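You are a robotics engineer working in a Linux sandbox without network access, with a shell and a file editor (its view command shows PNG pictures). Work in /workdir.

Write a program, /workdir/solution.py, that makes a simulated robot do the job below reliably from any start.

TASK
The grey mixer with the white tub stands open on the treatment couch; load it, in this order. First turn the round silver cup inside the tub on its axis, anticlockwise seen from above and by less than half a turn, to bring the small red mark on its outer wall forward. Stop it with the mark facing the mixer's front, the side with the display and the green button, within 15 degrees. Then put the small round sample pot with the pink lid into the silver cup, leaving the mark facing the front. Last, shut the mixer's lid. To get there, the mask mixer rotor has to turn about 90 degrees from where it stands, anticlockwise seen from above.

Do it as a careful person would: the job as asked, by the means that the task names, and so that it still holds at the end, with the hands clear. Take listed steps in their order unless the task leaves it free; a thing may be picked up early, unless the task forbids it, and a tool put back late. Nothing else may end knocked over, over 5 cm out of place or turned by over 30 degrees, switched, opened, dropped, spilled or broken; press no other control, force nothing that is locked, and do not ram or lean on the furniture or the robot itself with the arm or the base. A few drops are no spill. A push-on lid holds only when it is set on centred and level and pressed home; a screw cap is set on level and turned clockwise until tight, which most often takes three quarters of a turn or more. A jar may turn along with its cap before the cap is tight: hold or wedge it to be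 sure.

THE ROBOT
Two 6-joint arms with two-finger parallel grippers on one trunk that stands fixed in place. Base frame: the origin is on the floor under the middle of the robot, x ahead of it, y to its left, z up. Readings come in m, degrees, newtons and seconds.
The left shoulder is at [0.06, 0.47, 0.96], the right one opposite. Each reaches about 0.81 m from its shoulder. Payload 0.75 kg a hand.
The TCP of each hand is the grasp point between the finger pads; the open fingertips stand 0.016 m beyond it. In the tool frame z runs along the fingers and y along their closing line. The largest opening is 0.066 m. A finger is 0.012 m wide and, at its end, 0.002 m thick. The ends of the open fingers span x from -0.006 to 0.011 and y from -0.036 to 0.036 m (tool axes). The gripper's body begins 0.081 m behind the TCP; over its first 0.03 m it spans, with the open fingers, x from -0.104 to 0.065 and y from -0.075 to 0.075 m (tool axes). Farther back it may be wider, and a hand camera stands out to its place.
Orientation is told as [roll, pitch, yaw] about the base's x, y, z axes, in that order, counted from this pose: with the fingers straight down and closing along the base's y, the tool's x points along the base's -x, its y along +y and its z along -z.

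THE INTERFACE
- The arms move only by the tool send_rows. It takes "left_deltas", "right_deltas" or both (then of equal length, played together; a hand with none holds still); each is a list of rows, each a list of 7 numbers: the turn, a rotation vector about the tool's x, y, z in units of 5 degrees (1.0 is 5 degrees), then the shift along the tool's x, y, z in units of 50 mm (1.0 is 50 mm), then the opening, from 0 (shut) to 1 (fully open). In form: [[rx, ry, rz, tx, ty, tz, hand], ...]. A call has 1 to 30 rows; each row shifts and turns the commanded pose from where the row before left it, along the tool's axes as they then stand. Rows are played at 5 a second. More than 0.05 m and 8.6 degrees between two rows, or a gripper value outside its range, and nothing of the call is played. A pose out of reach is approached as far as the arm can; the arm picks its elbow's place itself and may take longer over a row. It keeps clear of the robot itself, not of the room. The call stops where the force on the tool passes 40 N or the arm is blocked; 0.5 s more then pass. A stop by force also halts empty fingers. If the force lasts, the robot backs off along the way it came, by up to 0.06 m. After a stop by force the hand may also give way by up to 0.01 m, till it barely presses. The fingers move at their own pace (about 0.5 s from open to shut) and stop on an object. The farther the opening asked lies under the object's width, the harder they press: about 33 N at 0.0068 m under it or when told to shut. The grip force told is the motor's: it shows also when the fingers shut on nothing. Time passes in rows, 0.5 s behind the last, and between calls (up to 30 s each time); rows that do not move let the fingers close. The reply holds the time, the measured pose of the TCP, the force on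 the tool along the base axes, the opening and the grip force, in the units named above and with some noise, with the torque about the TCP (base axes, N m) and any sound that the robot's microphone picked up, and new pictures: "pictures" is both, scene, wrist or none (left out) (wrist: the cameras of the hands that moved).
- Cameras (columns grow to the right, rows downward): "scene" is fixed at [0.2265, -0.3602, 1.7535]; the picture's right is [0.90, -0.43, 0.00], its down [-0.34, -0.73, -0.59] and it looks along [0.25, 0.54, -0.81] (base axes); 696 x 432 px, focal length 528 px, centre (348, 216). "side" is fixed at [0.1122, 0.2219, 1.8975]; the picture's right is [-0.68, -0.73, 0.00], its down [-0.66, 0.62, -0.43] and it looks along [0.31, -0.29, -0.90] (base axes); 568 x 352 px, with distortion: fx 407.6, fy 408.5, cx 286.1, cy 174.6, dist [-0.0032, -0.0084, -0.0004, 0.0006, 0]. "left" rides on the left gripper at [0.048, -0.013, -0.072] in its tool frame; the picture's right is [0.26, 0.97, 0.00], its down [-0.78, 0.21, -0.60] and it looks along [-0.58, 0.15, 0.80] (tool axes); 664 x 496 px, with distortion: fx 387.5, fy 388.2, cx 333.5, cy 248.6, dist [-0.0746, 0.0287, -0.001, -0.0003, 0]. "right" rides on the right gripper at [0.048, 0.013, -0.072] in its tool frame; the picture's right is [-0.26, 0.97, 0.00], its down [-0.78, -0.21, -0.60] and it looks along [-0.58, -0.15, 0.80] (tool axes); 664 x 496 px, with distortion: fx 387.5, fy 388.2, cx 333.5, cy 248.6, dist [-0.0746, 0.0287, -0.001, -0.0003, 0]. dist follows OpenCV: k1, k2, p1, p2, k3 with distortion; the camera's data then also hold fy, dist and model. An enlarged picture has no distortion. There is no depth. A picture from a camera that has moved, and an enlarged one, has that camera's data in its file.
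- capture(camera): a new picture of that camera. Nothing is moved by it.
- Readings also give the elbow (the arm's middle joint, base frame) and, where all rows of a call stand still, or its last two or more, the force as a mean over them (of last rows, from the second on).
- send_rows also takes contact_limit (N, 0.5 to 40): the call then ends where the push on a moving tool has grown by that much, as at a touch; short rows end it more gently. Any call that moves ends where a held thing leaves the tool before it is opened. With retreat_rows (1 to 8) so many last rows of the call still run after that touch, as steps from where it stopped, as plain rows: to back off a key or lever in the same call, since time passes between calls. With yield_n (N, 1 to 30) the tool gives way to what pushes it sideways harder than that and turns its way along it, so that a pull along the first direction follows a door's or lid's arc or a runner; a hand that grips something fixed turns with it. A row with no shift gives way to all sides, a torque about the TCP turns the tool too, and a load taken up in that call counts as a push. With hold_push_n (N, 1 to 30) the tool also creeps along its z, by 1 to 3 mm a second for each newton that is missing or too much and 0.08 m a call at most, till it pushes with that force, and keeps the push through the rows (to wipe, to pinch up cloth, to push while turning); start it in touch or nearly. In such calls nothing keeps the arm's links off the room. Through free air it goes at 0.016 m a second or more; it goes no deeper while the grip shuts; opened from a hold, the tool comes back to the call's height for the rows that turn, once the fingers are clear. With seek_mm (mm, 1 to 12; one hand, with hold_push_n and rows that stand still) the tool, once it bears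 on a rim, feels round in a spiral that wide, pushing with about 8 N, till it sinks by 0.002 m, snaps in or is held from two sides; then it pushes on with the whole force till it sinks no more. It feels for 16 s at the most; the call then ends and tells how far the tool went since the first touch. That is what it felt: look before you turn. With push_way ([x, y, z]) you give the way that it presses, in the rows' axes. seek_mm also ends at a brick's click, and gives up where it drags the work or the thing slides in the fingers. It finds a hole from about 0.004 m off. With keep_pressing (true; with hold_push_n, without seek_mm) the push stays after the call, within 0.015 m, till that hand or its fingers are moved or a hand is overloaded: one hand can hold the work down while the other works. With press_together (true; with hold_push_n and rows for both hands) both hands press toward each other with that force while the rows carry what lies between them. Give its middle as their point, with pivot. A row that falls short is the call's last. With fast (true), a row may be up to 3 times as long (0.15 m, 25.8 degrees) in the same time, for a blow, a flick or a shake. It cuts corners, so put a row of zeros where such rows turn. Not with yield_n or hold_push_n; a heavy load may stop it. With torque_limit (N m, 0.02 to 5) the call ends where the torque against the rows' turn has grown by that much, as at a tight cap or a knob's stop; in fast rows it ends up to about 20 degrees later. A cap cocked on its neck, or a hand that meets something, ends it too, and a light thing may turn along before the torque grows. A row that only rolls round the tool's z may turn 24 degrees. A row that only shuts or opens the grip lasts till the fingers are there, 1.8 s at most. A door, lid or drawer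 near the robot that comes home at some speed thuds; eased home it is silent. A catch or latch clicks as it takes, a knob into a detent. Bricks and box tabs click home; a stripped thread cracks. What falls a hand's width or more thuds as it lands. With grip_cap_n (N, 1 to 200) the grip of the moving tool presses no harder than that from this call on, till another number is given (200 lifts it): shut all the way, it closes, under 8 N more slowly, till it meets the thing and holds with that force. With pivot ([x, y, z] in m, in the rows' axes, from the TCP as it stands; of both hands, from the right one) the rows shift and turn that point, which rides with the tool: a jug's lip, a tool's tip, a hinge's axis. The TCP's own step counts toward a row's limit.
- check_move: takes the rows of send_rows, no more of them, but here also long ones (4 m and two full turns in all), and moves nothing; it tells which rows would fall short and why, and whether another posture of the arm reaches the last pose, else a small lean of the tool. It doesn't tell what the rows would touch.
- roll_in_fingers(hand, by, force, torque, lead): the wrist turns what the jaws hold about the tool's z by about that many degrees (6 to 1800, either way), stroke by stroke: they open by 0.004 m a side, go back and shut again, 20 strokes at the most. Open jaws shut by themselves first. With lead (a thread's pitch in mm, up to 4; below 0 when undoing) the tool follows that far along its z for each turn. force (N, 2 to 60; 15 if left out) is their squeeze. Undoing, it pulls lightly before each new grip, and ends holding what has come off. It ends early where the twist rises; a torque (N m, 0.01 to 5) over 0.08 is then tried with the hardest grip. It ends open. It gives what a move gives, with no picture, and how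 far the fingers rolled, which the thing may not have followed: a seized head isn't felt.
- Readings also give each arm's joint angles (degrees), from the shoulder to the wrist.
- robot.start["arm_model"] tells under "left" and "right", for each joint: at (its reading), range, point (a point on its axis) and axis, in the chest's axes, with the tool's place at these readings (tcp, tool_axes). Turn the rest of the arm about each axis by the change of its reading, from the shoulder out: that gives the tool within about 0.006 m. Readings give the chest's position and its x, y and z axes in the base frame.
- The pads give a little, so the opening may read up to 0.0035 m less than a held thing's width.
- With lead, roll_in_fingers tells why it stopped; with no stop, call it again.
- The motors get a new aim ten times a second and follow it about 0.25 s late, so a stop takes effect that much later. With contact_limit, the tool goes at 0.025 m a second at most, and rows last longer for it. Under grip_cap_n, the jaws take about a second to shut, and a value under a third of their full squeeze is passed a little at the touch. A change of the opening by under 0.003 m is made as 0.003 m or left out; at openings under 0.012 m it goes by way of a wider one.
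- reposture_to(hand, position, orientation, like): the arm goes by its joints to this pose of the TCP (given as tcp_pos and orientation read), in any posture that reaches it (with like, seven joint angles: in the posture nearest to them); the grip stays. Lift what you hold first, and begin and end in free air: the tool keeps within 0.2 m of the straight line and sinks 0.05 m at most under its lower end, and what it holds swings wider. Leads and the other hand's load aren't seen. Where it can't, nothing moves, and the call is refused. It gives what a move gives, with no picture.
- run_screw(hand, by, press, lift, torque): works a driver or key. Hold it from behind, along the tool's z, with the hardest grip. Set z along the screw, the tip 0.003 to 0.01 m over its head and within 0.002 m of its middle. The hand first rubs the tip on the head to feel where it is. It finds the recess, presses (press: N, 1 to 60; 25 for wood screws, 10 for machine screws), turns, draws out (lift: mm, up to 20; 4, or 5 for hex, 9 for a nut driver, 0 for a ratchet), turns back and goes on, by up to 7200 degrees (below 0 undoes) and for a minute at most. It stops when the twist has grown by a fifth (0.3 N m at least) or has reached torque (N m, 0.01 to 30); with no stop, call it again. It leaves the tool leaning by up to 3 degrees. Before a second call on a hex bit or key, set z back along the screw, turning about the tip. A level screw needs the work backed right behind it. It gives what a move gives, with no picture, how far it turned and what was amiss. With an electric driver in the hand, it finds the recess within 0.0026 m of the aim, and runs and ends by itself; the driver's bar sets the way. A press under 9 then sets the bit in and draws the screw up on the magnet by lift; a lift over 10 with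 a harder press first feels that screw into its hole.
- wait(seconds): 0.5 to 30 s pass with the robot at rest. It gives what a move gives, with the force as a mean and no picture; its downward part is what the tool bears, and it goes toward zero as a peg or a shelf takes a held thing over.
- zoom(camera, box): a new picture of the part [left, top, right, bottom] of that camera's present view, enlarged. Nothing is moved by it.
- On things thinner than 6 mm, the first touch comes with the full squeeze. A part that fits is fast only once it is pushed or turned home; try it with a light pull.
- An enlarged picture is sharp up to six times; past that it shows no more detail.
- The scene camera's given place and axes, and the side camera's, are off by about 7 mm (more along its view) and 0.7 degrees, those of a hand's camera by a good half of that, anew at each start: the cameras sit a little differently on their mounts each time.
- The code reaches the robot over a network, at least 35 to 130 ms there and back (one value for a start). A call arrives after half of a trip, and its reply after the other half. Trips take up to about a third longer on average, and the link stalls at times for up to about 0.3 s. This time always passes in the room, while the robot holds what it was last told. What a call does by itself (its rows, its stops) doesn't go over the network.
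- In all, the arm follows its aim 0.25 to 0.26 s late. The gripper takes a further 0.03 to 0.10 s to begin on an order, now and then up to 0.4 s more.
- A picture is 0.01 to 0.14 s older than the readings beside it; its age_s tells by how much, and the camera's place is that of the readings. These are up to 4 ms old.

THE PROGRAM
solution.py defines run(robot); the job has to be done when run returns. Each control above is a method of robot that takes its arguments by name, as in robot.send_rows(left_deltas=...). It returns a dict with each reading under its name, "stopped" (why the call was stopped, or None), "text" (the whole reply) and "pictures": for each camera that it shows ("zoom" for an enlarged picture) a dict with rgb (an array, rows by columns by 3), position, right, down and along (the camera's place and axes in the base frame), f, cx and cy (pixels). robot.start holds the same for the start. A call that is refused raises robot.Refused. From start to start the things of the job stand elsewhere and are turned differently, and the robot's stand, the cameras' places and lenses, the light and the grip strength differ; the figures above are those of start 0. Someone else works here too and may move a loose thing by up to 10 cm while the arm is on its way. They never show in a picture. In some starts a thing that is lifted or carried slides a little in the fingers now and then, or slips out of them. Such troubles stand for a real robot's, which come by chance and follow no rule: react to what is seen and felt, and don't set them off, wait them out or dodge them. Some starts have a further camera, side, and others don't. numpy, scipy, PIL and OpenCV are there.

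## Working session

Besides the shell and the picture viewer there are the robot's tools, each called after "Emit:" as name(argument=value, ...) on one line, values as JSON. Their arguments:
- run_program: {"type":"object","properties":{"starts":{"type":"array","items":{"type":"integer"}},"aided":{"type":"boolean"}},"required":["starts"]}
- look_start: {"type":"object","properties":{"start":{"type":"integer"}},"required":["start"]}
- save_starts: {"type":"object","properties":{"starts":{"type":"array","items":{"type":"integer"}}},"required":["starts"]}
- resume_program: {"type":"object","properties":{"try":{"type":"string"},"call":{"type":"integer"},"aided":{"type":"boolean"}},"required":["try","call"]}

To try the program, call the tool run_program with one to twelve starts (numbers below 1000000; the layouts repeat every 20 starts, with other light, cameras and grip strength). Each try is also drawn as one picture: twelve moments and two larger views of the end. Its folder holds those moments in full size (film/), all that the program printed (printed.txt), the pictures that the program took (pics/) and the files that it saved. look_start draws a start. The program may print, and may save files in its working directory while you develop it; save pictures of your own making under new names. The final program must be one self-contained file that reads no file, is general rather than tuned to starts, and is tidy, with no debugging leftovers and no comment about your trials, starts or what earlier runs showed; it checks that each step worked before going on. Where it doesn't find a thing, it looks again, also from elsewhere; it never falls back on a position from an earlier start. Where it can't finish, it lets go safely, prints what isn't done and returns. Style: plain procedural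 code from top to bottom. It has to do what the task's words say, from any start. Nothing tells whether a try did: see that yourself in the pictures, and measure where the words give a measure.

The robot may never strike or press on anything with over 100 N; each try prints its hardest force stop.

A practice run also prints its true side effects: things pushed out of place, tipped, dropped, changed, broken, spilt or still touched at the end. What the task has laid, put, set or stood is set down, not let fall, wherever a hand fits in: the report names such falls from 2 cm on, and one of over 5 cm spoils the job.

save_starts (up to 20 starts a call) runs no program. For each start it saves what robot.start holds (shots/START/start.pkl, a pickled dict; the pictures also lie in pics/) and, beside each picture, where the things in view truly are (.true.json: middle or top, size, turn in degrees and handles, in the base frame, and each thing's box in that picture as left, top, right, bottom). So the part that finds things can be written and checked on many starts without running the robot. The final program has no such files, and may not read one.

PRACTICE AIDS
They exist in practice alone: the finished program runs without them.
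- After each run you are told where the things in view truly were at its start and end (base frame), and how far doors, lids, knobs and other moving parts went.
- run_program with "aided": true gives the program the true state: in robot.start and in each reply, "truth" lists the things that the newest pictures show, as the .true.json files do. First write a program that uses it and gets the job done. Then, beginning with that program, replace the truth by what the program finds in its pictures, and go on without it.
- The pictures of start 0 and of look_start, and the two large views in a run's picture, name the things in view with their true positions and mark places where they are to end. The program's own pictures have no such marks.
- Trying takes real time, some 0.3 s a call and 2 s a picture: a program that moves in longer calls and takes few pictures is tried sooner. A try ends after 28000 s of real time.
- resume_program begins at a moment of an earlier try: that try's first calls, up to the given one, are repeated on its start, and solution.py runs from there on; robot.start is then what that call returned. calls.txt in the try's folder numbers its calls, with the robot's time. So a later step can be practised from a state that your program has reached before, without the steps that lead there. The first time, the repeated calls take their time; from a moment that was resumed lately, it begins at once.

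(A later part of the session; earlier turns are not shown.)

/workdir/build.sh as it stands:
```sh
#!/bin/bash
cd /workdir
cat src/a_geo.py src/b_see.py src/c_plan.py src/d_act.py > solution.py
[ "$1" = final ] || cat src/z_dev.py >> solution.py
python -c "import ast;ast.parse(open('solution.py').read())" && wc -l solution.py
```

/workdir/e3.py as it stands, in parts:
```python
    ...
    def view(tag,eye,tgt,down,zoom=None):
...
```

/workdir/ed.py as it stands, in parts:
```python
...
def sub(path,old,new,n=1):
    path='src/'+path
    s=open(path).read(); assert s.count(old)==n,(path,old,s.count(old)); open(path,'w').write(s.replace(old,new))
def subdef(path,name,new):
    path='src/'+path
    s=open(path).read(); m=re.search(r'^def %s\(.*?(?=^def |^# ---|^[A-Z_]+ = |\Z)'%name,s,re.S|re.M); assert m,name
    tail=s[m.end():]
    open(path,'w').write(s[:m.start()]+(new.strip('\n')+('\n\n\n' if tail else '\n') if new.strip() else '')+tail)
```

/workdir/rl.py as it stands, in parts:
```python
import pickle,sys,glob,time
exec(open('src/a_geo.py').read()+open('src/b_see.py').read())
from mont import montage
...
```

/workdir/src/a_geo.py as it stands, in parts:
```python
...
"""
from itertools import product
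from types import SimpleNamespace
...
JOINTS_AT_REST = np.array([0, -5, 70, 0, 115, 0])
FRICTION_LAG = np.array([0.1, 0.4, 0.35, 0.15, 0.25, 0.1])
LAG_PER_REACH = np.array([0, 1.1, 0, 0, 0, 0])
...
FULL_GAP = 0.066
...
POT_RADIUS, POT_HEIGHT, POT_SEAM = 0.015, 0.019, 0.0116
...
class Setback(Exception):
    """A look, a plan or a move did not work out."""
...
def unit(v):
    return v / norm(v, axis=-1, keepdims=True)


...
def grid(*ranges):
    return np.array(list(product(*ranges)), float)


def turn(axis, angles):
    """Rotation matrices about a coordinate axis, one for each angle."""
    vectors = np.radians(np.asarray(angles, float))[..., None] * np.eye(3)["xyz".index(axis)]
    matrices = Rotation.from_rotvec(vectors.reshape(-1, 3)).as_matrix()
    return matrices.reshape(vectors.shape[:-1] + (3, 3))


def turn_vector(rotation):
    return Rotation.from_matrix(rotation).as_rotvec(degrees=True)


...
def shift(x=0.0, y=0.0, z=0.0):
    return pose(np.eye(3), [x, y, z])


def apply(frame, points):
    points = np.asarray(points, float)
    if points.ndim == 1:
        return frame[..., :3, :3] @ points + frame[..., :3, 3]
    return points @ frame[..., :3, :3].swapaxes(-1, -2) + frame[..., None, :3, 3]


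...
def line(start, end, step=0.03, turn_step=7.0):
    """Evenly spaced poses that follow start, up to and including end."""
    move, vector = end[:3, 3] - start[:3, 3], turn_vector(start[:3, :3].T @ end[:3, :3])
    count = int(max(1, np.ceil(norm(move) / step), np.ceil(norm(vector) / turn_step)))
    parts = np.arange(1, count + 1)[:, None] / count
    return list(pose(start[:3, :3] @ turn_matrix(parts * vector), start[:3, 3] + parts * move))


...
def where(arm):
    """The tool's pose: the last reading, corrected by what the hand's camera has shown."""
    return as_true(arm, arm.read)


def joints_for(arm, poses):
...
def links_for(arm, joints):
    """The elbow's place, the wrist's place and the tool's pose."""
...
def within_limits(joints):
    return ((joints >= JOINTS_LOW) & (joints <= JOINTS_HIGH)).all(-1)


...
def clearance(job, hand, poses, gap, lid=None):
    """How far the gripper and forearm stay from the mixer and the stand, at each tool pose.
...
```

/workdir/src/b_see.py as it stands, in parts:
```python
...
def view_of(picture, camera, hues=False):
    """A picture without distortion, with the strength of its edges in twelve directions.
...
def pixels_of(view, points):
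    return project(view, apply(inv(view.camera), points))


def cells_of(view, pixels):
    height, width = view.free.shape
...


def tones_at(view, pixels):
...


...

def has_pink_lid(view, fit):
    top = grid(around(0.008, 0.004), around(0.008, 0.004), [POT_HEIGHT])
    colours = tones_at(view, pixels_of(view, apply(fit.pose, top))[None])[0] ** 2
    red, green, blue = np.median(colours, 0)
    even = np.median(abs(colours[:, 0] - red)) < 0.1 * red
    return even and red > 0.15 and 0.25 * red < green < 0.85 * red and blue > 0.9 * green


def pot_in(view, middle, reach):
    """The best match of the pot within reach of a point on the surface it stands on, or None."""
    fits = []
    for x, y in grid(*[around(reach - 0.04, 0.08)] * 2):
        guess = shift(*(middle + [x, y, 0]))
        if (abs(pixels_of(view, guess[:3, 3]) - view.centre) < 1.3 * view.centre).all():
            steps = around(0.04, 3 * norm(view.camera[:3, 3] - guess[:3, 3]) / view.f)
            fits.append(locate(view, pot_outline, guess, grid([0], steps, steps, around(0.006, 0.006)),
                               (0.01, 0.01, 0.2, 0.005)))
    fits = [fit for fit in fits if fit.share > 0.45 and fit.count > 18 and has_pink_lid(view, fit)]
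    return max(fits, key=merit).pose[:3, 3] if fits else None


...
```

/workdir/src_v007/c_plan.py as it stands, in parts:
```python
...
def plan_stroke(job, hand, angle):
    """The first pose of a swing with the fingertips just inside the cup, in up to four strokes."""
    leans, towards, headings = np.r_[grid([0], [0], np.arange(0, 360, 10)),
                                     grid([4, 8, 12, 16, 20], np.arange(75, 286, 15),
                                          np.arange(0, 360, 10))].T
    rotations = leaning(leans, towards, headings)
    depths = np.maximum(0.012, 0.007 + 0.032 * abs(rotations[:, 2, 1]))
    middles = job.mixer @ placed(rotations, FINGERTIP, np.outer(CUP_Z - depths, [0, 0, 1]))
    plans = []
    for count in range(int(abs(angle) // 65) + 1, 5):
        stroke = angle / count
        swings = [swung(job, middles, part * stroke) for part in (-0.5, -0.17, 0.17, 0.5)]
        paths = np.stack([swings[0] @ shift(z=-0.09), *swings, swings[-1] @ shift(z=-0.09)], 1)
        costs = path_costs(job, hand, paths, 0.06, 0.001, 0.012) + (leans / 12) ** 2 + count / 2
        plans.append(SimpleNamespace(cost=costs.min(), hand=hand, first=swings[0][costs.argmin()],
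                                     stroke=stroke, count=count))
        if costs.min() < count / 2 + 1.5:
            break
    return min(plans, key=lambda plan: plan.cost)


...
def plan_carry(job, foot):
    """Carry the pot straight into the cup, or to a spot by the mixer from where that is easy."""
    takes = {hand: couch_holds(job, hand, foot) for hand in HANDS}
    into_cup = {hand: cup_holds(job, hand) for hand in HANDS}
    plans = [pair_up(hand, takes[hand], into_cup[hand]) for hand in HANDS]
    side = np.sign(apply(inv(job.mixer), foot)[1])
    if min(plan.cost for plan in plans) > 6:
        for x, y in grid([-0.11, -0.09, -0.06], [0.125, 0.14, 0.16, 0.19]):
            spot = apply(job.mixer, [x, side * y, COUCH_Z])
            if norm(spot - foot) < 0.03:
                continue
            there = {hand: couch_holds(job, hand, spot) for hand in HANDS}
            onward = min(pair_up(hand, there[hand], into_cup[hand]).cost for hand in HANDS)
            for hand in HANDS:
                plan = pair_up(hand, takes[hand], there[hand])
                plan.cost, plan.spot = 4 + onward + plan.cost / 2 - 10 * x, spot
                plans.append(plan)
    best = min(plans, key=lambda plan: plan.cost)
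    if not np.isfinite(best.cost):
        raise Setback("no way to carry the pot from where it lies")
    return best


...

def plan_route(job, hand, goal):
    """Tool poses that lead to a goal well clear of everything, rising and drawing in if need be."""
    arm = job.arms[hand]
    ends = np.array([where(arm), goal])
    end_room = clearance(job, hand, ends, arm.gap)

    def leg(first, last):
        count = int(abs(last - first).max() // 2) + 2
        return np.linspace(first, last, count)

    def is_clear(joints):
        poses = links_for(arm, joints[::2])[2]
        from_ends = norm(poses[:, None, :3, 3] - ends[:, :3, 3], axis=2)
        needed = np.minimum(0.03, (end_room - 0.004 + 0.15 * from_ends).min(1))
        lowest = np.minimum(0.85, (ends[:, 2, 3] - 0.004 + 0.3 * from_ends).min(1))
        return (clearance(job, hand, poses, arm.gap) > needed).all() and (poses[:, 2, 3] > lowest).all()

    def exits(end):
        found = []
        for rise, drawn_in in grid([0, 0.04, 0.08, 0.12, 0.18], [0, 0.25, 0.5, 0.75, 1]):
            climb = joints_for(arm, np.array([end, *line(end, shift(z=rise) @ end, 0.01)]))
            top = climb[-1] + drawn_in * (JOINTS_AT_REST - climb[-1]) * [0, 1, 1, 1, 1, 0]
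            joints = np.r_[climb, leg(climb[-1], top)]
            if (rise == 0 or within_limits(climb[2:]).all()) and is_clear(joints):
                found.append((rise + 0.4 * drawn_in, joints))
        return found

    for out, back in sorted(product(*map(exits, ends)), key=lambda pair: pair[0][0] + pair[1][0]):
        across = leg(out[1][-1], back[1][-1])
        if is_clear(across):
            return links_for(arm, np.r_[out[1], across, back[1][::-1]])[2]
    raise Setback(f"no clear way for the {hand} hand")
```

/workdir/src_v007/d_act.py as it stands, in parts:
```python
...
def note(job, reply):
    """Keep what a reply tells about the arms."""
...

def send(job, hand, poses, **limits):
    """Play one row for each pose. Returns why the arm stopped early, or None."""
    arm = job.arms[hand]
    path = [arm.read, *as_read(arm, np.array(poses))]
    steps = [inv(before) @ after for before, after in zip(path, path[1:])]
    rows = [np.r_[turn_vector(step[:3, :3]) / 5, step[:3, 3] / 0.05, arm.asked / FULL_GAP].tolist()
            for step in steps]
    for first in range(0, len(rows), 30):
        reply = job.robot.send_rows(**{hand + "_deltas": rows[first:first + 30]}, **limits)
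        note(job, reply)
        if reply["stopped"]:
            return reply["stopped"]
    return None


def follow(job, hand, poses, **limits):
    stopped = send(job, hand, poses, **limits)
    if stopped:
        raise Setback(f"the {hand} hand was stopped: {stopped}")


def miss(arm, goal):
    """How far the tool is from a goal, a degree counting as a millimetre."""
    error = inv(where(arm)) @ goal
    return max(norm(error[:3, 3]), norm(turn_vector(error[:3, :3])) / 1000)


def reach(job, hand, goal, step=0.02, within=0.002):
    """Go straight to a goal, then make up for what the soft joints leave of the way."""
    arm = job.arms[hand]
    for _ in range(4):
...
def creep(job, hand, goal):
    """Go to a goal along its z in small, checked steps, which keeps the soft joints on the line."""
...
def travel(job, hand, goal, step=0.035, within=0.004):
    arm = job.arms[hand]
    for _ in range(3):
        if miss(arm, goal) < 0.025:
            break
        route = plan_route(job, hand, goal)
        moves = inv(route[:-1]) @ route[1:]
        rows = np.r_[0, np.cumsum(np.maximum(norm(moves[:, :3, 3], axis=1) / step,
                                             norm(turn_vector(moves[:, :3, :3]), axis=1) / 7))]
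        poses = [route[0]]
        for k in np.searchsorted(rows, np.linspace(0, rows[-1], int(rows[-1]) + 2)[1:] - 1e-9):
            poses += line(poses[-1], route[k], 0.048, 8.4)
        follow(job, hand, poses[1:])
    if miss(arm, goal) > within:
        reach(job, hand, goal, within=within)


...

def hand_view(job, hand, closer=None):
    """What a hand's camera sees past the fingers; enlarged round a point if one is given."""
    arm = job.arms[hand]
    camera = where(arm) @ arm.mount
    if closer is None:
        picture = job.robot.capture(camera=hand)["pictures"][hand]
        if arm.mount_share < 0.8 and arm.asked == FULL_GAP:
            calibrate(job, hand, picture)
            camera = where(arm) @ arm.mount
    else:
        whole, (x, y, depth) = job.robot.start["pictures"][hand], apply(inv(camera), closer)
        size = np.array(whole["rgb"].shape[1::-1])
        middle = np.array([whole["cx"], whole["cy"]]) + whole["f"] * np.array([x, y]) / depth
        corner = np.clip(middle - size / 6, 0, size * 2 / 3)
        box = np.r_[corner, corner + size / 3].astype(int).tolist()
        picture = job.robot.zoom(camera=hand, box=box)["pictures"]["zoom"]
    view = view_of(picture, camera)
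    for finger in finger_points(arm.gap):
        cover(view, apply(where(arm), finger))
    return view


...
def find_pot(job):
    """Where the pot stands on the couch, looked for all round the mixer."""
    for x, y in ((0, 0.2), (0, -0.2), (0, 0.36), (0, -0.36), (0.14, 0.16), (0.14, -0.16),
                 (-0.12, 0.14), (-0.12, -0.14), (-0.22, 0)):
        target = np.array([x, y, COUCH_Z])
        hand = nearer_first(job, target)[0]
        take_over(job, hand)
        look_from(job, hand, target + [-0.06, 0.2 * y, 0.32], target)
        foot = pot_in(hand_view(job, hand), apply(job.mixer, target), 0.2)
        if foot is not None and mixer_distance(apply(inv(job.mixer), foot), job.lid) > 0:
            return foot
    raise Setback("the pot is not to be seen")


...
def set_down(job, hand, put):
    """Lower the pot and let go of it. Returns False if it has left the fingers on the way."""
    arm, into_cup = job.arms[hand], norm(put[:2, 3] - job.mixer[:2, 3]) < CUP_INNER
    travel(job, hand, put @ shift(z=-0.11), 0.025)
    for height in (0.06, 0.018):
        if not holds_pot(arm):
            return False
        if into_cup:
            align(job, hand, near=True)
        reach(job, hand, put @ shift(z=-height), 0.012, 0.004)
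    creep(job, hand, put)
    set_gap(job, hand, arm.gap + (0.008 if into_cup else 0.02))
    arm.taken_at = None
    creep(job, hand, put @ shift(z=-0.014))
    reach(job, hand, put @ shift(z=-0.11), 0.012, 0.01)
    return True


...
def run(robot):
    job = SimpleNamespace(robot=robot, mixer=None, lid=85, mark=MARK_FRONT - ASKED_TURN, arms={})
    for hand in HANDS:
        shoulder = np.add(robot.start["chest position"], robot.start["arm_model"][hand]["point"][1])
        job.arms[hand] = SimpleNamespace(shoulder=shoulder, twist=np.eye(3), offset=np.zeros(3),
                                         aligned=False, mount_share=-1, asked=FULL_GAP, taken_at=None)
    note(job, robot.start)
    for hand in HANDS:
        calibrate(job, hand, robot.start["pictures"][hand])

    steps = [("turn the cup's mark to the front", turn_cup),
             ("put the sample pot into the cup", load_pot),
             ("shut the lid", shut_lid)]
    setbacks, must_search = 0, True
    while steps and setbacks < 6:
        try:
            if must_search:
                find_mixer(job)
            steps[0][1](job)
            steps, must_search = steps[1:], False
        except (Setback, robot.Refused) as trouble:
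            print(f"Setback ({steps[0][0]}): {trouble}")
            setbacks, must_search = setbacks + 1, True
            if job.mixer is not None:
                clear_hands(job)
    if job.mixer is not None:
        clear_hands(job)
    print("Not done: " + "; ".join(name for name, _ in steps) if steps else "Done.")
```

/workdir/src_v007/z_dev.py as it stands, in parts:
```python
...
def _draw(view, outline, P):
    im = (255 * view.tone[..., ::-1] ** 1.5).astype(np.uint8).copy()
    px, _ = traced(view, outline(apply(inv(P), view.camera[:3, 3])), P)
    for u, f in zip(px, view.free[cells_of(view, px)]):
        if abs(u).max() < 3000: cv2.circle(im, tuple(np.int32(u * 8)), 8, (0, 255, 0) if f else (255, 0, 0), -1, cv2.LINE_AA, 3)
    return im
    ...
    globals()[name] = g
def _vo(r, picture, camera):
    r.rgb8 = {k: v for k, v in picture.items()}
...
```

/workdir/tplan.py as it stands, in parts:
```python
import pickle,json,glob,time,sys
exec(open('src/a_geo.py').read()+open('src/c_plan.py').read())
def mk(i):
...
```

```bash
cd /workdir && python - <<'E'
from ed import *
subdef('b_see.py','has_pink_lid','''
def has_pink_lid(view, fit):
    """Whether a fit lies on an evenly pink disc that stands out from what is round it."""
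    spokes = turn("z", np.arange(0, 360, 15))[..., 0]
    rings = spokes * np.array([0.005, 0.011, 0.022])[:, None, None] + [0, 0, POT_HEIGHT]
    pixels = pixels_of(view, apply(fit.pose, rings))
    red, green, _ = np.moveaxis(np.log(tones_at(view, pixels) + 0.01), -1, 0)
    in_sight = view.free[cells_of(view, pixels)] > 0
    lid, beside = (red - green)[:2][in_sight[:2]], (red - green)[2]
    return (len(lid) > 20 and lid.std() < 0.02 and lid.mean() > 0.12
            and np.median(abs(beside - lid.mean())) > 0.04)
''')
sub('b_see.py',"if fit.share > 0.45 and fit.count > 18 and","if fit.share > 0.55 and fit.count > 18 and")

sub('c_plan.py',"grid([-0.11, -0.09, -0.06], [0.125, 0.14, 0.16, 0.19])","grid([-0.07, -0.04], [0.125, 0.14, 0.16, 0.19])")
sub('c_plan.py',"for count in range(int(abs(angle) // 65) + 1, 5):","for count in range(int(abs(angle) // 65) + 1, min(4, int(abs(angle) // 25) + 1) + 1):")
subdef('c_plan.py','plan_route','''
def plan_route(job, hand, goal):
    """Tool poses that lead to a goal well clear of everything, rising and drawing in if need be."""
    arm = job.arms[hand]
    ends = np.array([where(arm), goal])
    end_room = clearance(job, hand, ends, arm.gap)

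    def leg(first, last):
        return np.linspace(first, last, int(abs(last - first).max() // 2) + 2)

    def risk(joints):
        poses = links_for(arm, joints[::2])[2]
        from_ends = norm(poses[:, None, :3, 3] - ends[:, :3, 3], axis=2)
        wanted = np.minimum(0.03, (end_room - 0.003 + 0.15 * from_ends).min(1))
        lowest = np.minimum(0.85, (ends[:, 2, 3] - 0.004 + 0.3 * from_ends).min(1))
        room = clearance(job, hand, poses, arm.gap)
        if (room < min(0.004, end_room.min() - 0.003)).any() or (poses[:, 2, 3] < lowest).any():
            return np.inf
        return 40 * max(0, (wanted - room).max())

    def exits(end):
        found = []
        ways = [[0, 0, 1], -end[:3, 2], job.mixer[:3, :3] @ unit(np.array([-0.5, 0, 1]))]
        for move in [np.zeros(3), *(np.multiply(way, rise) for rise in (0.04, 0.09, 0.16) for way in ways)]:
            climb = joints_for(arm, np.array([end, *line(end, shift(*move) @ end, 0.01)]))
            if within_limits(climb[2:]).all():
                for drawn_in in (0, 0.25, 0.5, 0.75, 1):
                    top = climb[-1] + drawn_in * (JOINTS_AT_REST - climb[-1]) * [0, 1, 1, 1, 1, 0]
                    joints = np.r_[climb, leg(climb[-1], top)]
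                    found.append((norm(move) + 0.4 * drawn_in + risk(joints), joints))
        return found

    direct = leg(*joints_for(arm, ends))
    best_cost, best = risk(direct), direct
    pairs = product(*map(exits, ends)) if best_cost > 0.04 else []
    for out, back in sorted(pairs, key=lambda pair: pair[0][0] + pair[1][0]):
        if out[0] + back[0] >= best_cost:
            break
        across = leg(out[1][-1], back[1][-1])
        cost = out[0] + back[0] + risk(across)
        if cost < best_cost:
            best_cost, best = cost, np.r_[out[1], across, back[1][::-1]]
    if not np.isfinite(best_cost):
        raise Setback(f"no clear way for the {hand} hand")
    return links_for(arm, best)[2]
''')
s=open('src/c_plan.py').read().replace('\n\n\n\ndef','\n\n\ndef');open('src/c_plan.py','w').write(s)

subdef('d_act.py','send','''
def send(job, hand, poses, **limits):
    """Move through some poses. Returns why the arm stopped early, or None.

    Friction makes each joint trail its command, so each is led by that much the way it goes.
    """
    arm = job.arms[hand]
    path = np.array([where(arm), *poses])
    joints = joints_for(arm, path)
    aims, lead = [joints[0] + arm.lag], arm.lag
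    for tool, before, after in zip(path[1:], joints, joints[1:]):
        full = FRICTION_LAG + LAG_PER_REACH * norm(tool[:2, 3] - arm.shoulder[:2])
        lead = np.clip(lead + 30 * (after - before), -full, full)
        if abs(before + lead - aims[-1]).max() > 0.5:
            aims.append(before + lead)
        aims.append(after + lead)
    aims = links_for(arm, np.array(aims))[2]
    steps = [inv(before) @ after for first, last in zip(aims, aims[1:])
             for before, after in pairwise([first, *line(first, last, 0.049, 8.5)])]
    rows = [np.r_[turn_vector(step[:3, :3]) / 5, step[:3, 3] / 0.05, arm.asked / FULL_GAP].tolist()
            for step in steps]
    for first in range(0, len(rows), 30):
        reply = job.robot.send_rows(**{hand + "_deltas": rows[first:first + 30]}, **limits)
        note(job, reply)
        if reply["stopped"]:
            arm.lag = np.zeros(6)
            return reply["stopped"]
    arm.lag = np.clip(joints[-1] + lead - joints_for(arm, where(arm)), -full, full)
    return None
''')
sub('a_geo.py',"from itertools import product","from itertools import pairwise, product")
subdef('d_act.py','creep','')
sub('d_act.py','''        poses = [route[0]]
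        for k in np.searchsorted(rows, np.linspace(0, rows[-1], int(rows[-1]) + 2)[1:] - 1e-9):
            poses += line(poses[-1], route[k], 0.048, 8.4)
        follow(job, hand, poses[1:])
''','''        stops = np.linspace(0, rows[-1], int(rows[-1]) + 2)[1:] - 1e-9
        follow(job, hand, route[np.searchsorted(rows, stops)])
''')
sub('d_act.py',"def hand_view(job, hand, closer=None):","def hand_view(job, hand, closer=None, hues=False):")
sub('d_act.py',"    view = view_of(picture, camera)\n","    view = view_of(picture, camera, hues)\n")
sub('d_act.py',"pot_in(hand_view(job, hand),","pot_in(hand_view(job, hand, hues=True),",3)
sub('d_act.py',"    creep(job, hand, put)\n","    reach(job, hand, put, 0.005, 0.002)\n")
sub('d_act.py',"    creep(job, hand, put @ shift(z=-0.014))\n","    reach(job, hand, put @ shift(z=-0.02), 0.005, 0.006)\n")
sub('d_act.py',"aligned=False, mount_share=-1,","lag=np.zeros(6), aligned=False, mount_share=-1,")
sub('z_dev.py',"def _vo(r, picture, camera):","def _vo(r, picture, camera, hues=False):")
sub('z_dev.py',"    im = (255 * view.tone[..., ::-1] ** 1.5).astype(np.uint8).copy()","    im = (255 * np.clip(view_of(view.rgb8, view.camera).tone[..., ::-1], 0, 1) ** 1.5).astype(np.uint8).copy() if view.tone.mean() > 1 else (255 * view.tone[..., ::-1] ** 1.5).astype(np.uint8).copy()")
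E
OMP_NUM_THREADS=1 python tplan.py 0 1 2 3 4 5 6 7 8 9 > /tmp/p1.txt & OMP_NUM_THREADS=1 python tplan.py 10 11 12 13 14 15 16 17 18 19 > /tmp/p2.txt; wait; cat /tmp/p1.txt /tmp/p2.txt | cut -c1-170
```

```text
[ 1.000e-01 -5.100e+00  6.900e+01  0.000e+00  1.165e+02  2.000e-01] [-0.1, -16.4, 0.0, 80.4, 0.0, 116.5, -0.2] 3.929148673087468e-16
[ 5.950e+01  2.270e+01  3.600e+01 -1.000e-01  1.218e+02  5.940e+01] [59.5, 11.4, 0.0, 47.4, 0.0, 121.7, 59.4] 3.3306690738754696e-16
0 turn r 1.8 2 lean  4@ 156 hd 146 cl  7 b 58 r -99 z0.844 | lid r [3.5, 1.4] lean 55@ 270 hd   0 cl 61 b 61
      l 11.0 lean 10@  30 hd  30 cl135 b 56 r -56 -> lean 10@ 100 hd 100 cl 14 b 70 r-148 z0.763 [-0.07  0.14] 5.0s
      r 5.8 lean 15@ 170 hd 170 cl 13 b 34 r-101 -> lean 10@ 170 hd 170 cl  9 b 63 r-118 z0.825 None 5.9s
1 turn l 6.5 4 lean 12@ 108 hd 248 cl  4 b 46 r  15 z0.844 | lid l [0.8, inf] lean 45@  75 hd 294 cl 66 b 83
      l 7.2 lean 20@ 100 hd 100 cl  9 b 99 r 152 -> lean 15@ 120 hd 120 cl  8 b 48 r 140 z0.828 None 5.1s
2 turn r 1.8 2 lean  4@ 156 hd 146 cl  7 b 81 r -98 z0.844 | lid r [3.3, 0.8] lean 45@ 285 hd  15 cl 62 b 62
      r 4.3 lean 15@ 230 hd 230 cl 19 b 39 r-169 -> lean 10@ 170 hd 170 cl  9 b 85 r-116 z0.825 None 4.2s
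3 turn r 1.8 2 lean  4@ 156 hd 146 cl  7 b 70 r-102 z0.844 | lid r [6.3, 1.2] lean 75@ 285 hd  15 cl 69 b 54
      r 2.6 lean 10@ 250 hd 250 cl 33 b 42 r 169 -> lean  5@ 140 hd 140 cl 11 b 69 r -95 z0.825 None 3.4s
4 turn r 1.8 2 lean  4@ 156 hd 146 cl  7 b 70 r-102 z0.844 | lid r [6.3, 1.2] lean 75@ 285 hd  15 cl 69 b 54
      l 7.0 lean  0@ 180 hd   0 cl110 b 56 r -41 -> lean  0@ 180 hd 140 cl 20 b 49 r 164 z0.763 [-0.07  0.16] 5.2s
      r 2.2 lean  5@ 160 hd 160 cl 22 b 41 r -99 -> lean  5@ 140 hd 140 cl 11 b 69 r -95 z0.825 None 6.1s
5 turn r 5.5 4 lean 12@ 183 hd 158 cl  7 b 38 r-108 z0.843 | lid r [4.1, 2.6] lean 75@ 260 hd 350 cl 64 b 61
      l 15.8 lean 25@  70 hd  70 cl 30 b 56 r -88 -> lean 25@ 120 hd 120 cl  5 b 21 r-167 z0.835 None 3.5s
6 turn r 1.8 2 lean  4@ 156 hd 146 cl  7 b 58 r -99 z0.844 | lid r [3.5, 1.4] lean 55@ 270 hd   0 cl 61 b 61
      l 11.0 lean 10@  10 hd  10 cl 49 b 58 r -49 -> lean 10@ 100 hd 100 cl 14 b 70 r-148 z0.763 [-0.07  0.14] 4.5s
      r 5.8 lean 15@ 170 hd 170 cl 13 b 34 r-101 -> lean 10@ 170 hd 170 cl  9 b 63 r-118 z0.825 None 5.4s
7 turn r 1.8 2 lean  4@ 156 hd 146 cl  7 b 81 r -98 z0.844 | lid r [3.3, 0.8] lean 45@ 285 hd  15 cl 62 b 62
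      l 6.1 lean  0@ 180 hd   0 cl114 b 70 r -45 -> lean  0@ 180 hd  60 cl 22 b 59 r-120 z0.763 [-0.07  0.16] 5.7s
      r 1.4 lean  5@ 160 hd 160 cl 22 b 52 r -94 -> lean  5@ 140 hd 140 cl 11 b 80 r -90 z0.825 None 6.9s
8 turn r 1.8 2 lean  4@ 156 hd 146 cl  7 b 58 r -99 z0.844 | lid r [3.5, 1.4] lean 55@ 270 hd   0 cl 61 b 61
      l 11.0 lean 10@  40 hd  40 cl 91 b 53 r -71 -> lean 10@ 100 hd 100 cl 14 b 70 r-148 z0.763 [-0.07  0.14] 4.9s
      r 5.8 lean 15@ 170 hd 170 cl 13 b 34 r-101 -> lean 10@ 170 hd 170 cl  9 b 63 r-118 z0.825 None 5.7s
9 turn r 8.6 4 lean 20@ 168 hd 348 cl  2 b 42 r  13 z0.844 | lid l [1.4, inf] lean 45@  75 hd 294 cl 66 b 54
      r 11.1 lean 25@ 140 hd 140 cl 19 b 29 r-114 -> lean 20@ 170 hd 170 cl 11 b 41 r-170 z0.835 None 3.4s
10 turn l 1.8 2 lean  4@ 156 hd 166 cl  8 b110 r 109 z0.844 | lid l [0.9, inf] lean 45@  75 hd 323 cl 65 b116
      l 7.9 lean 20@  60 hd  60 cl  7 b144 r -41 -> lean 15@ 120 hd 120 cl  8 b119 r 148 z0.828 None 4.9s
11 turn r 1.8 2 lean  4@ 156 hd 146 cl  7 b 58 r -99 z0.844 | lid r [3.5, 1.4] lean 55@ 270 hd   0 cl 61 b 61
      l 12.9 lean 25@ 110 hd 110 cl 14 b 80 r-148 -> lean 25@  20 hd  20 cl 46 b 59 r -52 z0.763 [-0.07  0.19] 4.1s
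      r 6.3 lean 15@ 230 hd 230 cl 22 b 31 r-166 -> lean 10@ 170 hd 170 cl  9 b 63 r-118 z0.825 None 6.4s
12 turn r 5.5 4 lean 12@ 183 hd 158 cl  7 b 38 r-108 z0.843 | lid r [4.1, 2.6] lean 75@ 260 hd 350 cl 64 b 61
      l 15.8 lean 25@  80 hd  80 cl159 b 53 r -84 -> lean 25@ 120 hd 120 cl  5 b 21 r-167 z0.835 None 4.1s
13 turn r 2.9 3 lean  4@ 209 hd 154 cl  9 b 46 r-105 z0.844 | lid r [2.1, 1.5] lean 65@ 270 hd   0 cl 63 b 61
      l 8.8 lean 20@  60 hd  60 cl161 b 57 r -70 -> lean 20@ 110 hd 110 cl  7 b 31 r-160 z0.831 None 5.5s
14 turn r 1.8 2 lean  4@ 156 hd 146 cl  7 b 56 r-107 z0.844 | lid r [inf, 1.6] lean 75@ 270 hd   0 cl 65 b 56
      l 9.0 lean  5@ 180 hd   0 cl124 b 58 r -42 -> lean  5@ 140 hd 320 cl 28 b 51 r -11 z0.764 [-0.07  0.19] 3.5s
      r 4.2 lean 15@ 220 hd 220 cl 20 b 40 r-161 -> lean 10@ 170 hd 170 cl  9 b 63 r-126 z0.825 None 4.2s
15 turn r 1.8 2 lean  4@ 156 hd 146 cl  7 b 58 r -99 z0.844 | lid r [3.5, 1.4] lean 55@ 270 hd   0 cl 61 b 61
      l 11.0 lean 10@  50 hd  50 cl123 b 52 r -77 -> lean 10@ 100 hd 100 cl 14 b 70 r-148 z0.763 [-0.07  0.14] 4.5s
      r 5.8 lean 15@ 170 hd 170 cl 13 b 34 r-101 -> lean 10@ 170 hd 170 cl  9 b 63 r-118 z0.825 None 5.5s
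16 turn r 1.8 2 lean  4@ 156 hd 146 cl  7 b 58 r -99 z0.844 | lid r [3.5, 1.4] lean 55@ 270 hd   0 cl 61 b 61
      l 11.1 lean 15@ 120 hd 120 cl 20 b 48 r-159 -> lean 15@  90 hd  90 cl 20 b 74 r-130 z0.763 [-0.07  0.14] 4.6s
      r 5.8 lean 15@ 170 hd 170 cl 13 b 34 r-101 -> lean 10@ 170 hd 170 cl  9 b 63 r-118 z0.825 None 5.5s
17 turn r 2.9 3 lean  4@ 209 hd 154 cl  9 b 46 r-105 z0.844 | lid r [2.1, 1.5] lean 65@ 270 hd   0 cl 63 b 61
      l 8.8 lean 20@  30 hd  30 cl 39 b 62 r -57 -> lean 20@ 110 hd 110 cl  7 b 31 r-160 z0.831 None 5.3s
18 turn r 2.9 3 lean  4@ 209 hd 154 cl  9 b 46 r-105 z0.844 | lid r [2.1, 1.5] lean 65@ 270 hd   0 cl 63 b 61
      l 8.8 lean 20@  70 hd  70 cl 51 b 49 r -91 -> lean 20@ 110 hd 110 cl  7 b 31 r-160 z0.831 None 5.5s
19 turn r 1.8 2 lean  4@ 156 hd 146 cl  7 b 81 r -98 z0.844 | lid r [3.3, 0.8] lean 45@ 285 hd  15 cl 62 b 62
      r 1.4 lean  5@ 150 hd 150 cl 22 b 57 r -82 -> lean  5@ 140 hd 140 cl 11 b 80 r -90 z0.825 None 3.9s
```

```bash
cd /workdir && ./build.sh && cat > show.sh <<'E'
#!/bin/bash
# usage: show.sh run  -> digest
for d in "$@"; do echo "== $d"; grep -v '^      #' runs/$d/full.txt | grep -v '^   align' | grep -v '^ *[~^]*$' | cut -c1-190; grep -h 'stopped in\|heard' runs/$d/full.txt | grep '^      #' | cut -c7-260; done
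E
chmod +x show.sh
```

```text
1213 solution.py
```

Emit:
run_program(starts=[0,1,9,10,5], aided=true)

```text
start 0: the program ran to its end; ended at 296 s after 163 calls; force stops 0; side effects: none; picture: runs/009_start0/film.png
truly, at the start (base frame, m): mask mixer rotor middle [0.44, -0.1, 0.813], turned to 180.0 degrees (shut 0.0, open 360.0); sample pot of cream middle [0.486, 0.178, 0.749], turned 166.0 degrees; mask mixer rotor cup top [0.44, -0.1, 0.802], turned 90.0 degrees; mask mixer lid middle [0.518, -0.1, 0.98], turned to 85.0 degrees (shut 0.0, open 100.0); mask mixer start button middle [0.314, -0.148, 0.785], slid to -0.0 (shut 0.0, open 0.003); mask mixer middle [0.413, -0.1, 0.815], turned -90.0 degrees
truly, at the end (base frame, m): mask mixer rotor middle [0.44, -0.1, 0.813], turned to 266.4 degrees (shut 0.0, open 360.0); sample pot of cream middle [0.445, -0.1, 0.812], turned 133.0 degrees; mask mixer rotor cup top [0.44, -0.1, 0.802], turned 176.0 degrees; mask mixer lid middle [0.438, -0.1, 0.898], turned to -0.0 degrees (shut 0.0, open 100.0)
truly, parts that move: mask mixer rotor turns from 0 (shut) to 360 (open) degrees: 180 at the start, 179.5 to 275 on the way, 266.4 at the end; mask mixer lid turns from 0 (shut) to 100 (open) degrees: 85 at the start, -0 to 85 on the way, -0 at the end; mask mixer start button slides from 0 (shut) to 3 (open) mm: -0 at the start, -0 to -0 on the way, -0 at the end
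Setback (put the sample pot into the cup): the mixer is not where it was
Done.
END t=296 calls=163 cpu=30

start 1: the program ran to its end; ended at 284 s after 162 calls; force stops 0; side effects: none; picture: runs/009_start1/film.png
truly, at the start (base frame, m): mask mixer rotor middle [0.453, 0.028, 0.813], turned to 180.0 degrees (shut 0.0, open 360.0); sample pot of cream middle [0.375, 0.126, 0.749], turned 17.0 degrees; mask mixer rotor cup top [0.453, 0.028, 0.802], turned 135.0 degrees; mask mixer lid middle [0.508, 0.083, 0.98], turned to 85.0 degrees (shut 0.0, open 100.0)
truly, at the end (base frame, m): mask mixer rotor middle [0.453, 0.028, 0.813], turned to 271.8 degrees (shut 0.0, open 360.0); sample pot of cream middle [0.459, 0.024, 0.812], turned 6.0 degrees; mask mixer rotor cup top [0.453, 0.028, 0.802], turned -133.0 degrees; mask mixer lid middle [0.451, 0.027, 0.898], turned to -0.0 degrees (shut 0.0, open 100.0)
truly, parts that move: mask mixer rotor turns from 0 (shut) to 360 (open) degrees: 180 at the start, 173.6 to 271.8 on the way, 271.8 at the end; mask mixer lid turns from 0 (shut) to 100 (open) degrees: 85 at the start, -0 to 85 on the way, -0 at the end; mask mixer start button slides from 0 (shut) to 3 (open) mm: -0 at the start, -0 to -0 on the way, -0 at the end
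Setback (put the sample pot into the cup): the mixer is not where it was
Done.
END t=284 calls=162 cpu=30

start 9: the program ran to its end; ended at 420 s after 203 calls; force stops 0; side effects: none; picture: runs/009_start9/film.png
truly, at the start (base frame, m): mask mixer rotor middle [0.523, -0.042, 0.813], turned to 180.0 degrees (shut 0.0, open 360.0); sample pot of cream middle [0.424, 0.057, 0.749], turned -85.0 degrees; mask mixer rotor cup top [0.523, -0.042, 0.802], turned 135.0 degrees; mask mixer lid middle [0.579, 0.013, 0.98], turned to 85.0 degrees (shut 0.0, open 100.0)
truly, at the end (base frame, m): mask mixer rotor middle [0.523, -0.042, 0.813], turned to 275.7 degrees (shut 0.0, open 360.0); sample pot of cream middle [0.526, -0.038, 0.812], turned -34.0 degrees; mask mixer rotor cup top [0.523, -0.042, 0.802], turned -129.0 degrees; mask mixer lid middle [0.522, -0.044, 0.898], turned to -0.0 degrees (shut 0.0, open 100.0)
truly, parts that move: mask mixer rotor turns from 0 (shut) to 360 (open) degrees: 180 at the start, 178.9 to 275.7 on the way, 275.7 at the end; mask mixer lid turns from 0 (shut) to 100 (open) degrees: 85 at the start, -0 to 85 on the way, -0 at the end; mask mixer start button slides from 0 (shut) to 3 (open) mm: -0 at the start, -0 to -0 on the way, -0 at the end
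Setback (shut the lid): the mixer is not where it was
Setback (shut the lid): the mixer is not where it was
Setback (shut the lid): the mixer is not where it was
Setback (shut the lid): the mixer is not where it was
Done.
END t=420 calls=203 cpu=54

start 10: the program ran to its end; ended at 336 s after 153 calls; force stops 0; side effects: none; picture: runs/009_start10/film.png
truly, at the start (base frame, m): mask mixer rotor middle [0.347, 0.276, 0.813], turned to 180.0 degrees (shut 0.0, open 360.0); sample pot of cream middle [0.267, 0.376, 0.749], turned -112.0 degrees; mask mixer rotor cup top [0.347, 0.276, 0.802], turned 135.0 degrees; mask mixer lid middle [0.402, 0.331, 0.98], turned to 85.0 degrees (shut 0.0, open 100.0); mask mixer middle [0.327, 0.256, 0.815], turned -45.0 degrees; mask mixer start button middle [0.291, 0.153, 0.785], slid to -0.0 (shut 0.0, open 0.003)
truly, at the end (base frame, m): mask mixer rotor middle [0.347, 0.276, 0.813], turned to 269.0 degrees (shut 0.0, open 360.0); sample pot of cream middle [0.352, 0.28, 0.812], turned -9.0 degrees; mask mixer rotor cup top [0.347, 0.276, 0.802], turned -136.0 degrees; mask mixer lid middle [0.345, 0.274, 0.898], turned to -0.0 degrees (shut 0.0, open 100.0); mask mixer middle [0.327, 0.256, 0.815], turned -45.0 degrees
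truly, parts that move: mask mixer rotor turns from 0 (shut) to 360 (open) degrees: 180 at the start, 180 to 271.1 on the way, 269 at the end; mask mixer lid turns from 0 (shut) to 100 (open) degrees: 85 at the start, -0 to 85 on the way, -0 at the end; mask mixer start button slides from 0 (shut) to 3 (open) mm: -0 at the start, -0 to -0 on the way, -0 at the end
Setback (put the sample pot into the cup): the mixer is not where it was
Setback (put the sample pot into the cup): the mixer is not where it was
Done.
END t=336 calls=153 cpu=43

start 5: the program ran to its end; ended at 202 s after 99 calls; force stops 0; side effects: none; picture: runs/009_start5/film.png
truly, at the start (base frame, m): mask mixer rotor middle [0.49, -0.05, 0.813], turned to 180.0 degrees (shut 0.0, open 360.0); sample pot of cream middle [0.475, 0.09, 0.749], turned 26.0 degrees; mask mixer rotor cup top [0.49, -0.05, 0.802], turned 90.0 degrees; mask mixer lid middle [0.568, -0.05, 0.98], turned to 85.0 degrees (shut 0.0, open 100.0); mask mixer start button middle [0.364, -0.098, 0.785], slid to -0.0 (shut 0.0, open 0.003)
truly, at the end (base frame, m): mask mixer rotor middle [0.491, -0.051, 0.813], turned to 275.3 degrees (shut 0.0, open 360.0); sample pot of cream middle [0.475, 0.09, 0.749], turned 26.0 degrees; mask mixer rotor cup top [0.491, -0.051, 0.802], turned -176.0 degrees; mask mixer lid middle [0.569, -0.053, 0.98], turned to 84.8 degrees (shut 0.0, open 100.0)
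truly, parts that move: mask mixer rotor turns from 0 (shut) to 360 (open) degrees: 180 at the start, 180 to 275.3 on the way, 275.3 at the end; mask mixer lid turns from 0 (shut) to 100 (open) degrees: 85 at the start, 84.8 to 85 on the way, 84.8 at the end; mask mixer start button slides from 0 (shut) to 3 (open) mm: -0 at the start, -0 to -0 on the way, -0 at the end
Setback (put the sample pot into the cup): no way to carry the pot from where it lies
Setback (put the sample pot into the cup): no way to carry the pot from where it lies
Setback (put the sample pot into the cup): no way to carry the pot from where it lies
Setback (put the sample pot into the cup): no way to carry the pot from where it lies
Setback (put the sample pot into the cup): no way to carry the pot from where it lies
Setback (put the sample pot into the cup): no way to carry the pot from where it lies
Not done: put the sample pot into the cup; shut the lid
END t=202 calls=99 cpu=49
```

```bash
cd /workdir && cat > show.sh <<'E'
#!/bin/bash
# usage: show.sh run  -> digest
for d in "$@"; do echo "== $d"; grep -v '^      #' runs/$d/full.txt | awk '/^   align/{split($0,a," s0\\."); if (substr(a[2],1,2)+0<56 && a[2]!="") print; next} /^(Traceback|  File|    [a-z~^]|     *[~^]|<run_path>)/{next} {print}' | cut -c1-170; grep -h 'stopped in\|heard' runs/$d/full.txt | grep '^      #' | cut -c7-260; done
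E
./show.sh 009_start0 009_start1 009_start10
```

```text
== 009_start0
MIXER [ 0.448 -0.087] yaw 0.2 [0.44, -0.1, 0.8] ['0.93', '0.99']
MARK #5 92.5 true 90.0
SWING right 1.8 2 43.8 lean  4@ 143 hd 168 cl  7 b 58 r-117 z0.844
     reach miss [1.0, 0.3, -3.4] 3.6
     reach miss [-2.1, 0.3, -4.1] 4.6
MARK #38 175.5 true 175.5
POT #44 [0.4856, 0.1883, 0.7332] [0.486, 0.178, 0.749] 0 ['42/0.87p', '41/0.86p', '24/0.50', '23/0.48']
CARRY left 10.6 lean  0@ 180 hd   0 cl125 b 61 r -36 z0.756 -> lean  0@ 180 hd   0 cl 34 b 69 r -53 z0.763 [0.36695328 0.0964506  0.74      ]
POT #47 [0.4869, 0.1864, 0.7422] [0.486, 0.178, 0.749] 0 ['39/0.80p']
POT #49 [0.4863, 0.1865, 0.7424] [0.486, 0.178, 0.749] 0 ['35/0.73p']
     reach miss [-0.3, -3.0, -7.1] 7.7
     reach miss [1.7, -1.2, 3.2] 3.8
     reach miss [-2.7, 0.9, -4.6] 5.4
     reach miss [1.8, -3.1, 2.0] 4.1
POT #71 [0.3651, 0.0941, 0.7372] [0.366, 0.086, 0.749] 0 ['34/0.71p', '23/0.48', '21/0.44', '16/0.47']
CARRY right 5.9 lean 15@ 220 hd 220 cl 18 b 32 r-153 z0.760 -> lean 10@ 190 hd 190 cl  9 b 69 r-138 z0.825 None
POT #77 [0.3673, 0.0895, 0.7363] [0.366, 0.086, 0.749] 0 ['40/0.84p']
POT #80 [0.3672, 0.0895, 0.7365] [0.366, 0.086, 0.749] 0 ['42/0.87p']
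     reach miss [-2.6, -2.1, -0.2] 3.4
   align #90 right near n39 s0.41 off [4.1, -0.7, -1.1] tw [-0.6, 2.3, -0.6] jump [0.0, 0.0, 0.0] lid 85 M [0.4376, -0.0933] [0.44, -0.1, 0.8] 85.0
Setback (put the sample pot into the cup): the mixer is not where it was
     reach miss [-2.8, 0.3, 1.6] 3.2
MIXER [ 0.448 -0.108] yaw -0.1 [0.44, -0.1, 0.8] ['0.93', '0.99']
POT #115 [0.3631, 0.0869, 0.7401] [0.367, 0.087, 0.749] 0 ['32/0.67p', '29/0.59', '28/0.58', '25/0.53']
CARRY right 4.7 lean 15@ 220 hd 220 cl 20 b 37 r-152 z0.763 -> lean 10@ 190 hd 190 cl  9 b 70 r-138 z0.825 None
POT #123 [0.3639, 0.0897, 0.7418] [0.367, 0.087, 0.749] 0 ['41/0.85p']
POT #127 [0.3641, 0.0883, 0.741] [0.367, 0.087, 0.749] 0 ['41/0.86p']
     reach miss [-4.6, -0.3, -8.0] 9.2
     reach miss [-3.4, 0.1, -0.5] 3.4
POT #148 [0.4436, -0.102, 0.8019] [0.445, -0.1, 0.812] 0 ['45/0.93p']
MARK #150 176.5 true 176.39999999999998
LID
     reach miss [-1.2, -0.9, -3.2] 3.5
     reach miss [-1.0, -1.3, 2.9] 3.4
     reach miss [-2.3, -2.0, -5.0] 5.9
Done.
END t=296 calls=163 cpu=30
#159 t285.5 r n4 [0.4041, -0.1557, 0.9151] F [-3.7, -2.8, -0.7] g 0.0 24.4 q [35, 17, 0, 98, 19, 52, 24] R 266.4 stopped in row 4 (right hand): the force on the tool changed by as much as was asked; the commanded pose now lies on the row's line, as far a
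== 009_start1
MIXER [0.463 0.029] yaw 44.8 [0.453, 0.028, 0.8] ['0.80', '0.87']
MARK #6 90.0 true 90.0
SWING left 5.7 4 22.5 lean 12@ 109 hd 248 cl  4 b 49 r  12 z0.844
     reach miss [-0.9, 2.5, -1.9] 3.3
     reach miss [-4.6, 0.0, -3.2] 5.6
     reach miss [-6.0, 0.5, -6.4] 8.8
     reach miss [-0.5, 3.8, -3.6] 5.3
     reach miss [-4.0, -1.7, -0.7] 4.4
     reach miss [-0.9, 2.2, -2.3] 3.3
     reach miss [-3.8, -1.8, -1.1] 4.3
     reach miss [-4.5, 2.8, -3.7] 6.4
MARK #56 168.0 true 169.3
SWING left 4.0 1 12.0 lean 12@ 114 hd 253 cl  4 b 47 r   8 z0.844
     reach miss [-3.9, 1.7, 0.8] 4.3
     reach miss [-3.2, 1.0, 6.6] 7.4
MARK #79 181.0 true 181.8
POT #81 [0.3773, 0.1241, 0.7365] [0.375, 0.126, 0.749] 0 ['35/0.73p', '35/0.73p', '15/0.32', '15/0.31']
CARRY left 9.2 lean 20@ 110 hd 110 cl  4 b 99 r 127 z0.759 -> lean 15@ 120 hd 120 cl  8 b 50 r 138 z0.828 None
POT #85 [0.37, 0.1218, 0.7411] [0.375, 0.126, 0.749] 0 ['34/0.72p']
POT #87 [0.3701, 0.1223, 0.7417] [0.375, 0.126, 0.749] 0 ['34/0.71p']
     reach miss [-4.2, 1.8, -3.9] 6.0
   align #96 left near n26 s0.34 off [2.1, 2.6, -0.9] tw [0.6, 2.5, 1.2] jump [0.0, 0.0, 0.0] lid 85 M [0.45, 0.0236] [0.453, 0.028, 0.8] 84.9
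Setback (put the sample pot into the cup): the mixer is not where it was
     reach miss [-0.8, 1.5, -3.2] 3.6
     reach miss [0.2, -1.6, 3.5] 3.8
     reach miss [-3.9, 2.2, -0.7] 4.5
MIXER [0.463 0.029] yaw 44.7 [0.453, 0.028, 0.8] ['0.80', '0.87']
POT #120 [0.3734, 0.1175, 0.7364] [0.374, 0.124, 0.749] 0 ['37/0.77p', '37/0.76p', '15/0.45', '12/0.47']
CARRY left 9.5 lean 25@ 120 hd 120 cl  9 b 99 r  94 z0.759 -> lean 20@ 110 hd 110 cl  7 b 58 r 146 z0.831 None
POT #123 [0.3638, 0.1157, 0.7388] [0.374, 0.124, 0.749] 0 ['32/0.66p']
POT #126 [0.3637, 0.1172, 0.7406] [0.374, 0.124, 0.749] 0 ['34/0.72p']
     reach miss [-3.2, 2.2, -2.0] 4.3
     reach miss [1.4, -1.7, 2.7] 3.5
     reach miss [1.1, -0.0, -3.8] 3.9
     reach miss [-2.9, 0.7, 1.9] 3.6
POT #147 [0.4586, 0.0195, 0.7966] [0.459, 0.024, 0.812] 0 ['44/0.92p']
MARK #149 181.0 true 181.8
LID
     reach miss [-1.9, -3.3, -0.1] 3.8
     reach miss [-2.2, 0.6, -5.3] 5.8
Done.
END t=284 calls=162 cpu=30
#157 t272.7 l n28 [0.3786, 0.04, 0.9209] F [-8.8, 15.9, 2.6] g 0.0 22.5 q [55, 25, 0, 83, -5, 51, 39] R 271.8  heard: thud
#158 t274.1 l n6 [0.3796, 0.0374, 0.9208] F [0.2, 1.0, -0.1] g 0.0 23.8 q [55, 25, 0, 83, -5, 50, 39] R 271.8 stopped in row 4 (left hand): the force on the tool changed by as much as was asked; the commanded pose now lies on the row's line, as far along
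== 009_start10
MIXER [0.339 0.269] yaw 45.0 [0.347, 0.276, 0.8] ['0.96', '0.94']
MARK #6 90.5 true 90.0
SWING left 1.8 2 44.8 lean  4@ 158 hd 168 cl  9 b111 r 106 z0.844
     reach miss [-2.1, 3.9, -3.8] 5.8
MARK #30 180.5 true 181.10000000000002
POT #32 [0.2742, 0.3773, 0.7386] [0.267, 0.376, 0.749] 0 ['42/0.87p', '40/0.84p', '18/0.38', '12/0.55']
CARRY left 8.8 lean 20@  70 hd  70 cl  5 b145 r -30 z0.762 -> lean 15@ 120 hd 120 cl  8 b121 r 146 z0.828 None
POT #35 [0.2718, 0.3841, 0.7457] [0.267, 0.376, 0.749] 0 ['33/0.68p']
POT #39 [0.2696, 0.3846, 0.7434] [0.267, 0.376, 0.749] 0 ['27/0.57p']
     reach miss [-2.7, 0.7, -2.3] 3.6
   align #47 left near n28 s0.32 off [2.4, 1.7, 4.3] tw [1.5, 0.3, -0.3] jump [0.0, 0.0, 0.0] lid 85 M [0.3434, 0.2719] [0.347, 0.276, 0.8] 85.0
Setback (put the sample pot into the cup): the mixer is not where it was
     reach miss [0.8, -0.8, -2.8] 3.0
MIXER [0.34 0.27] yaw 45.1 [0.347, 0.276, 0.8] ['0.96', '0.94']
POT #68 [0.2728, 0.3758, 0.7364] [0.27, 0.378, 0.749] 0 ['40/0.84p', '38/0.79p', '19/0.39', '12/0.47']
CARRY left 8.9 lean 20@  70 hd  70 cl  5 b146 r -27 z0.759 -> lean 15@ 120 hd 120 cl  8 b121 r 144 z0.828 None
POT #71 [0.2713, 0.3847, 0.7443] [0.27, 0.378, 0.749] 0 ['32/0.67p']
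POT #74 [0.2736, 0.3762, 0.7354] [0.27, 0.378, 0.749] 0 ['40/0.84p', '39/0.81p', '20/0.55', '20/0.41']
CARRY left 9.0 lean 20@  70 hd  70 cl  5 b145 r -26 z0.758 -> lean 15@ 120 hd 120 cl  8 b121 r 144 z0.828 None
POT #78 [0.2713, 0.3841, 0.7416] [0.27, 0.378, 0.749] 0 ['35/0.74p']
POT #80 [0.2695, 0.385, 0.7422] [0.27, 0.378, 0.749] 0 ['29/0.60p']
     reach miss [-2.2, 1.6, -2.4] 3.6
   align #89 left near n29 s0.34 off [0.0, 0.0, 2.1] tw [1.7, 0.8, -1.3] jump [0.0, 0.0, 0.0] lid 85 M [0.3427, 0.2714] [0.347, 0.276, 0.8] 85.0
Setback (put the sample pot into the cup): the mixer is not where it was
     reach miss [-4.7, 1.3, -2.1] 5.3
MIXER [0.34 0.27] yaw 45.1 [0.347, 0.276, 0.8] ['0.96', '0.94']
POT #111 [0.2768, 0.3785, 0.7368] [0.274, 0.38, 0.749] 0 ['40/0.83p', '36/0.75p', '18/0.38', '11/0.51']
CARRY left 9.4 lean 25@  60 hd  60 cl 10 b143 r -20 z0.760 -> lean 20@ 170 hd 170 cl  7 b114 r  75 z0.831 None
POT #114 [0.2744, 0.3871, 0.7394] [0.274, 0.38, 0.749] 0 ['33/0.69p']
POT #118 [0.2722, 0.3871, 0.7388] [0.274, 0.38, 0.749] 0 ['33/0.70p']
     reach miss [-3.6, 1.2, -2.8] 4.8
     reach miss [0.2, -1.3, -2.9] 3.1
     reach miss [1.4, -0.7, -2.7] 3.1
     reach miss [-4.0, 2.2, -1.1] 4.7
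POT #139 [0.3495, 0.276, 0.7994] [0.352, 0.28, 0.812] 0 ['46/0.96p']
MARK #141 178.5 true 179.0
LID
     reach miss [-0.7, 2.4, -3.2] 4.0
Done.
END t=336 calls=153 cpu=43
#149 t326.8 l n7 [0.2754, 0.2828, 0.9208] F [-1.4, 2.3, 1.3] g 0.0 25.5 q [39, -19, 0, 140, 4, 37, 52] R 269.0 stopped in row 3 (left hand): the force on the tool changed by as much as was asked; the commanded pose now lies on the row's line, as far alon
```

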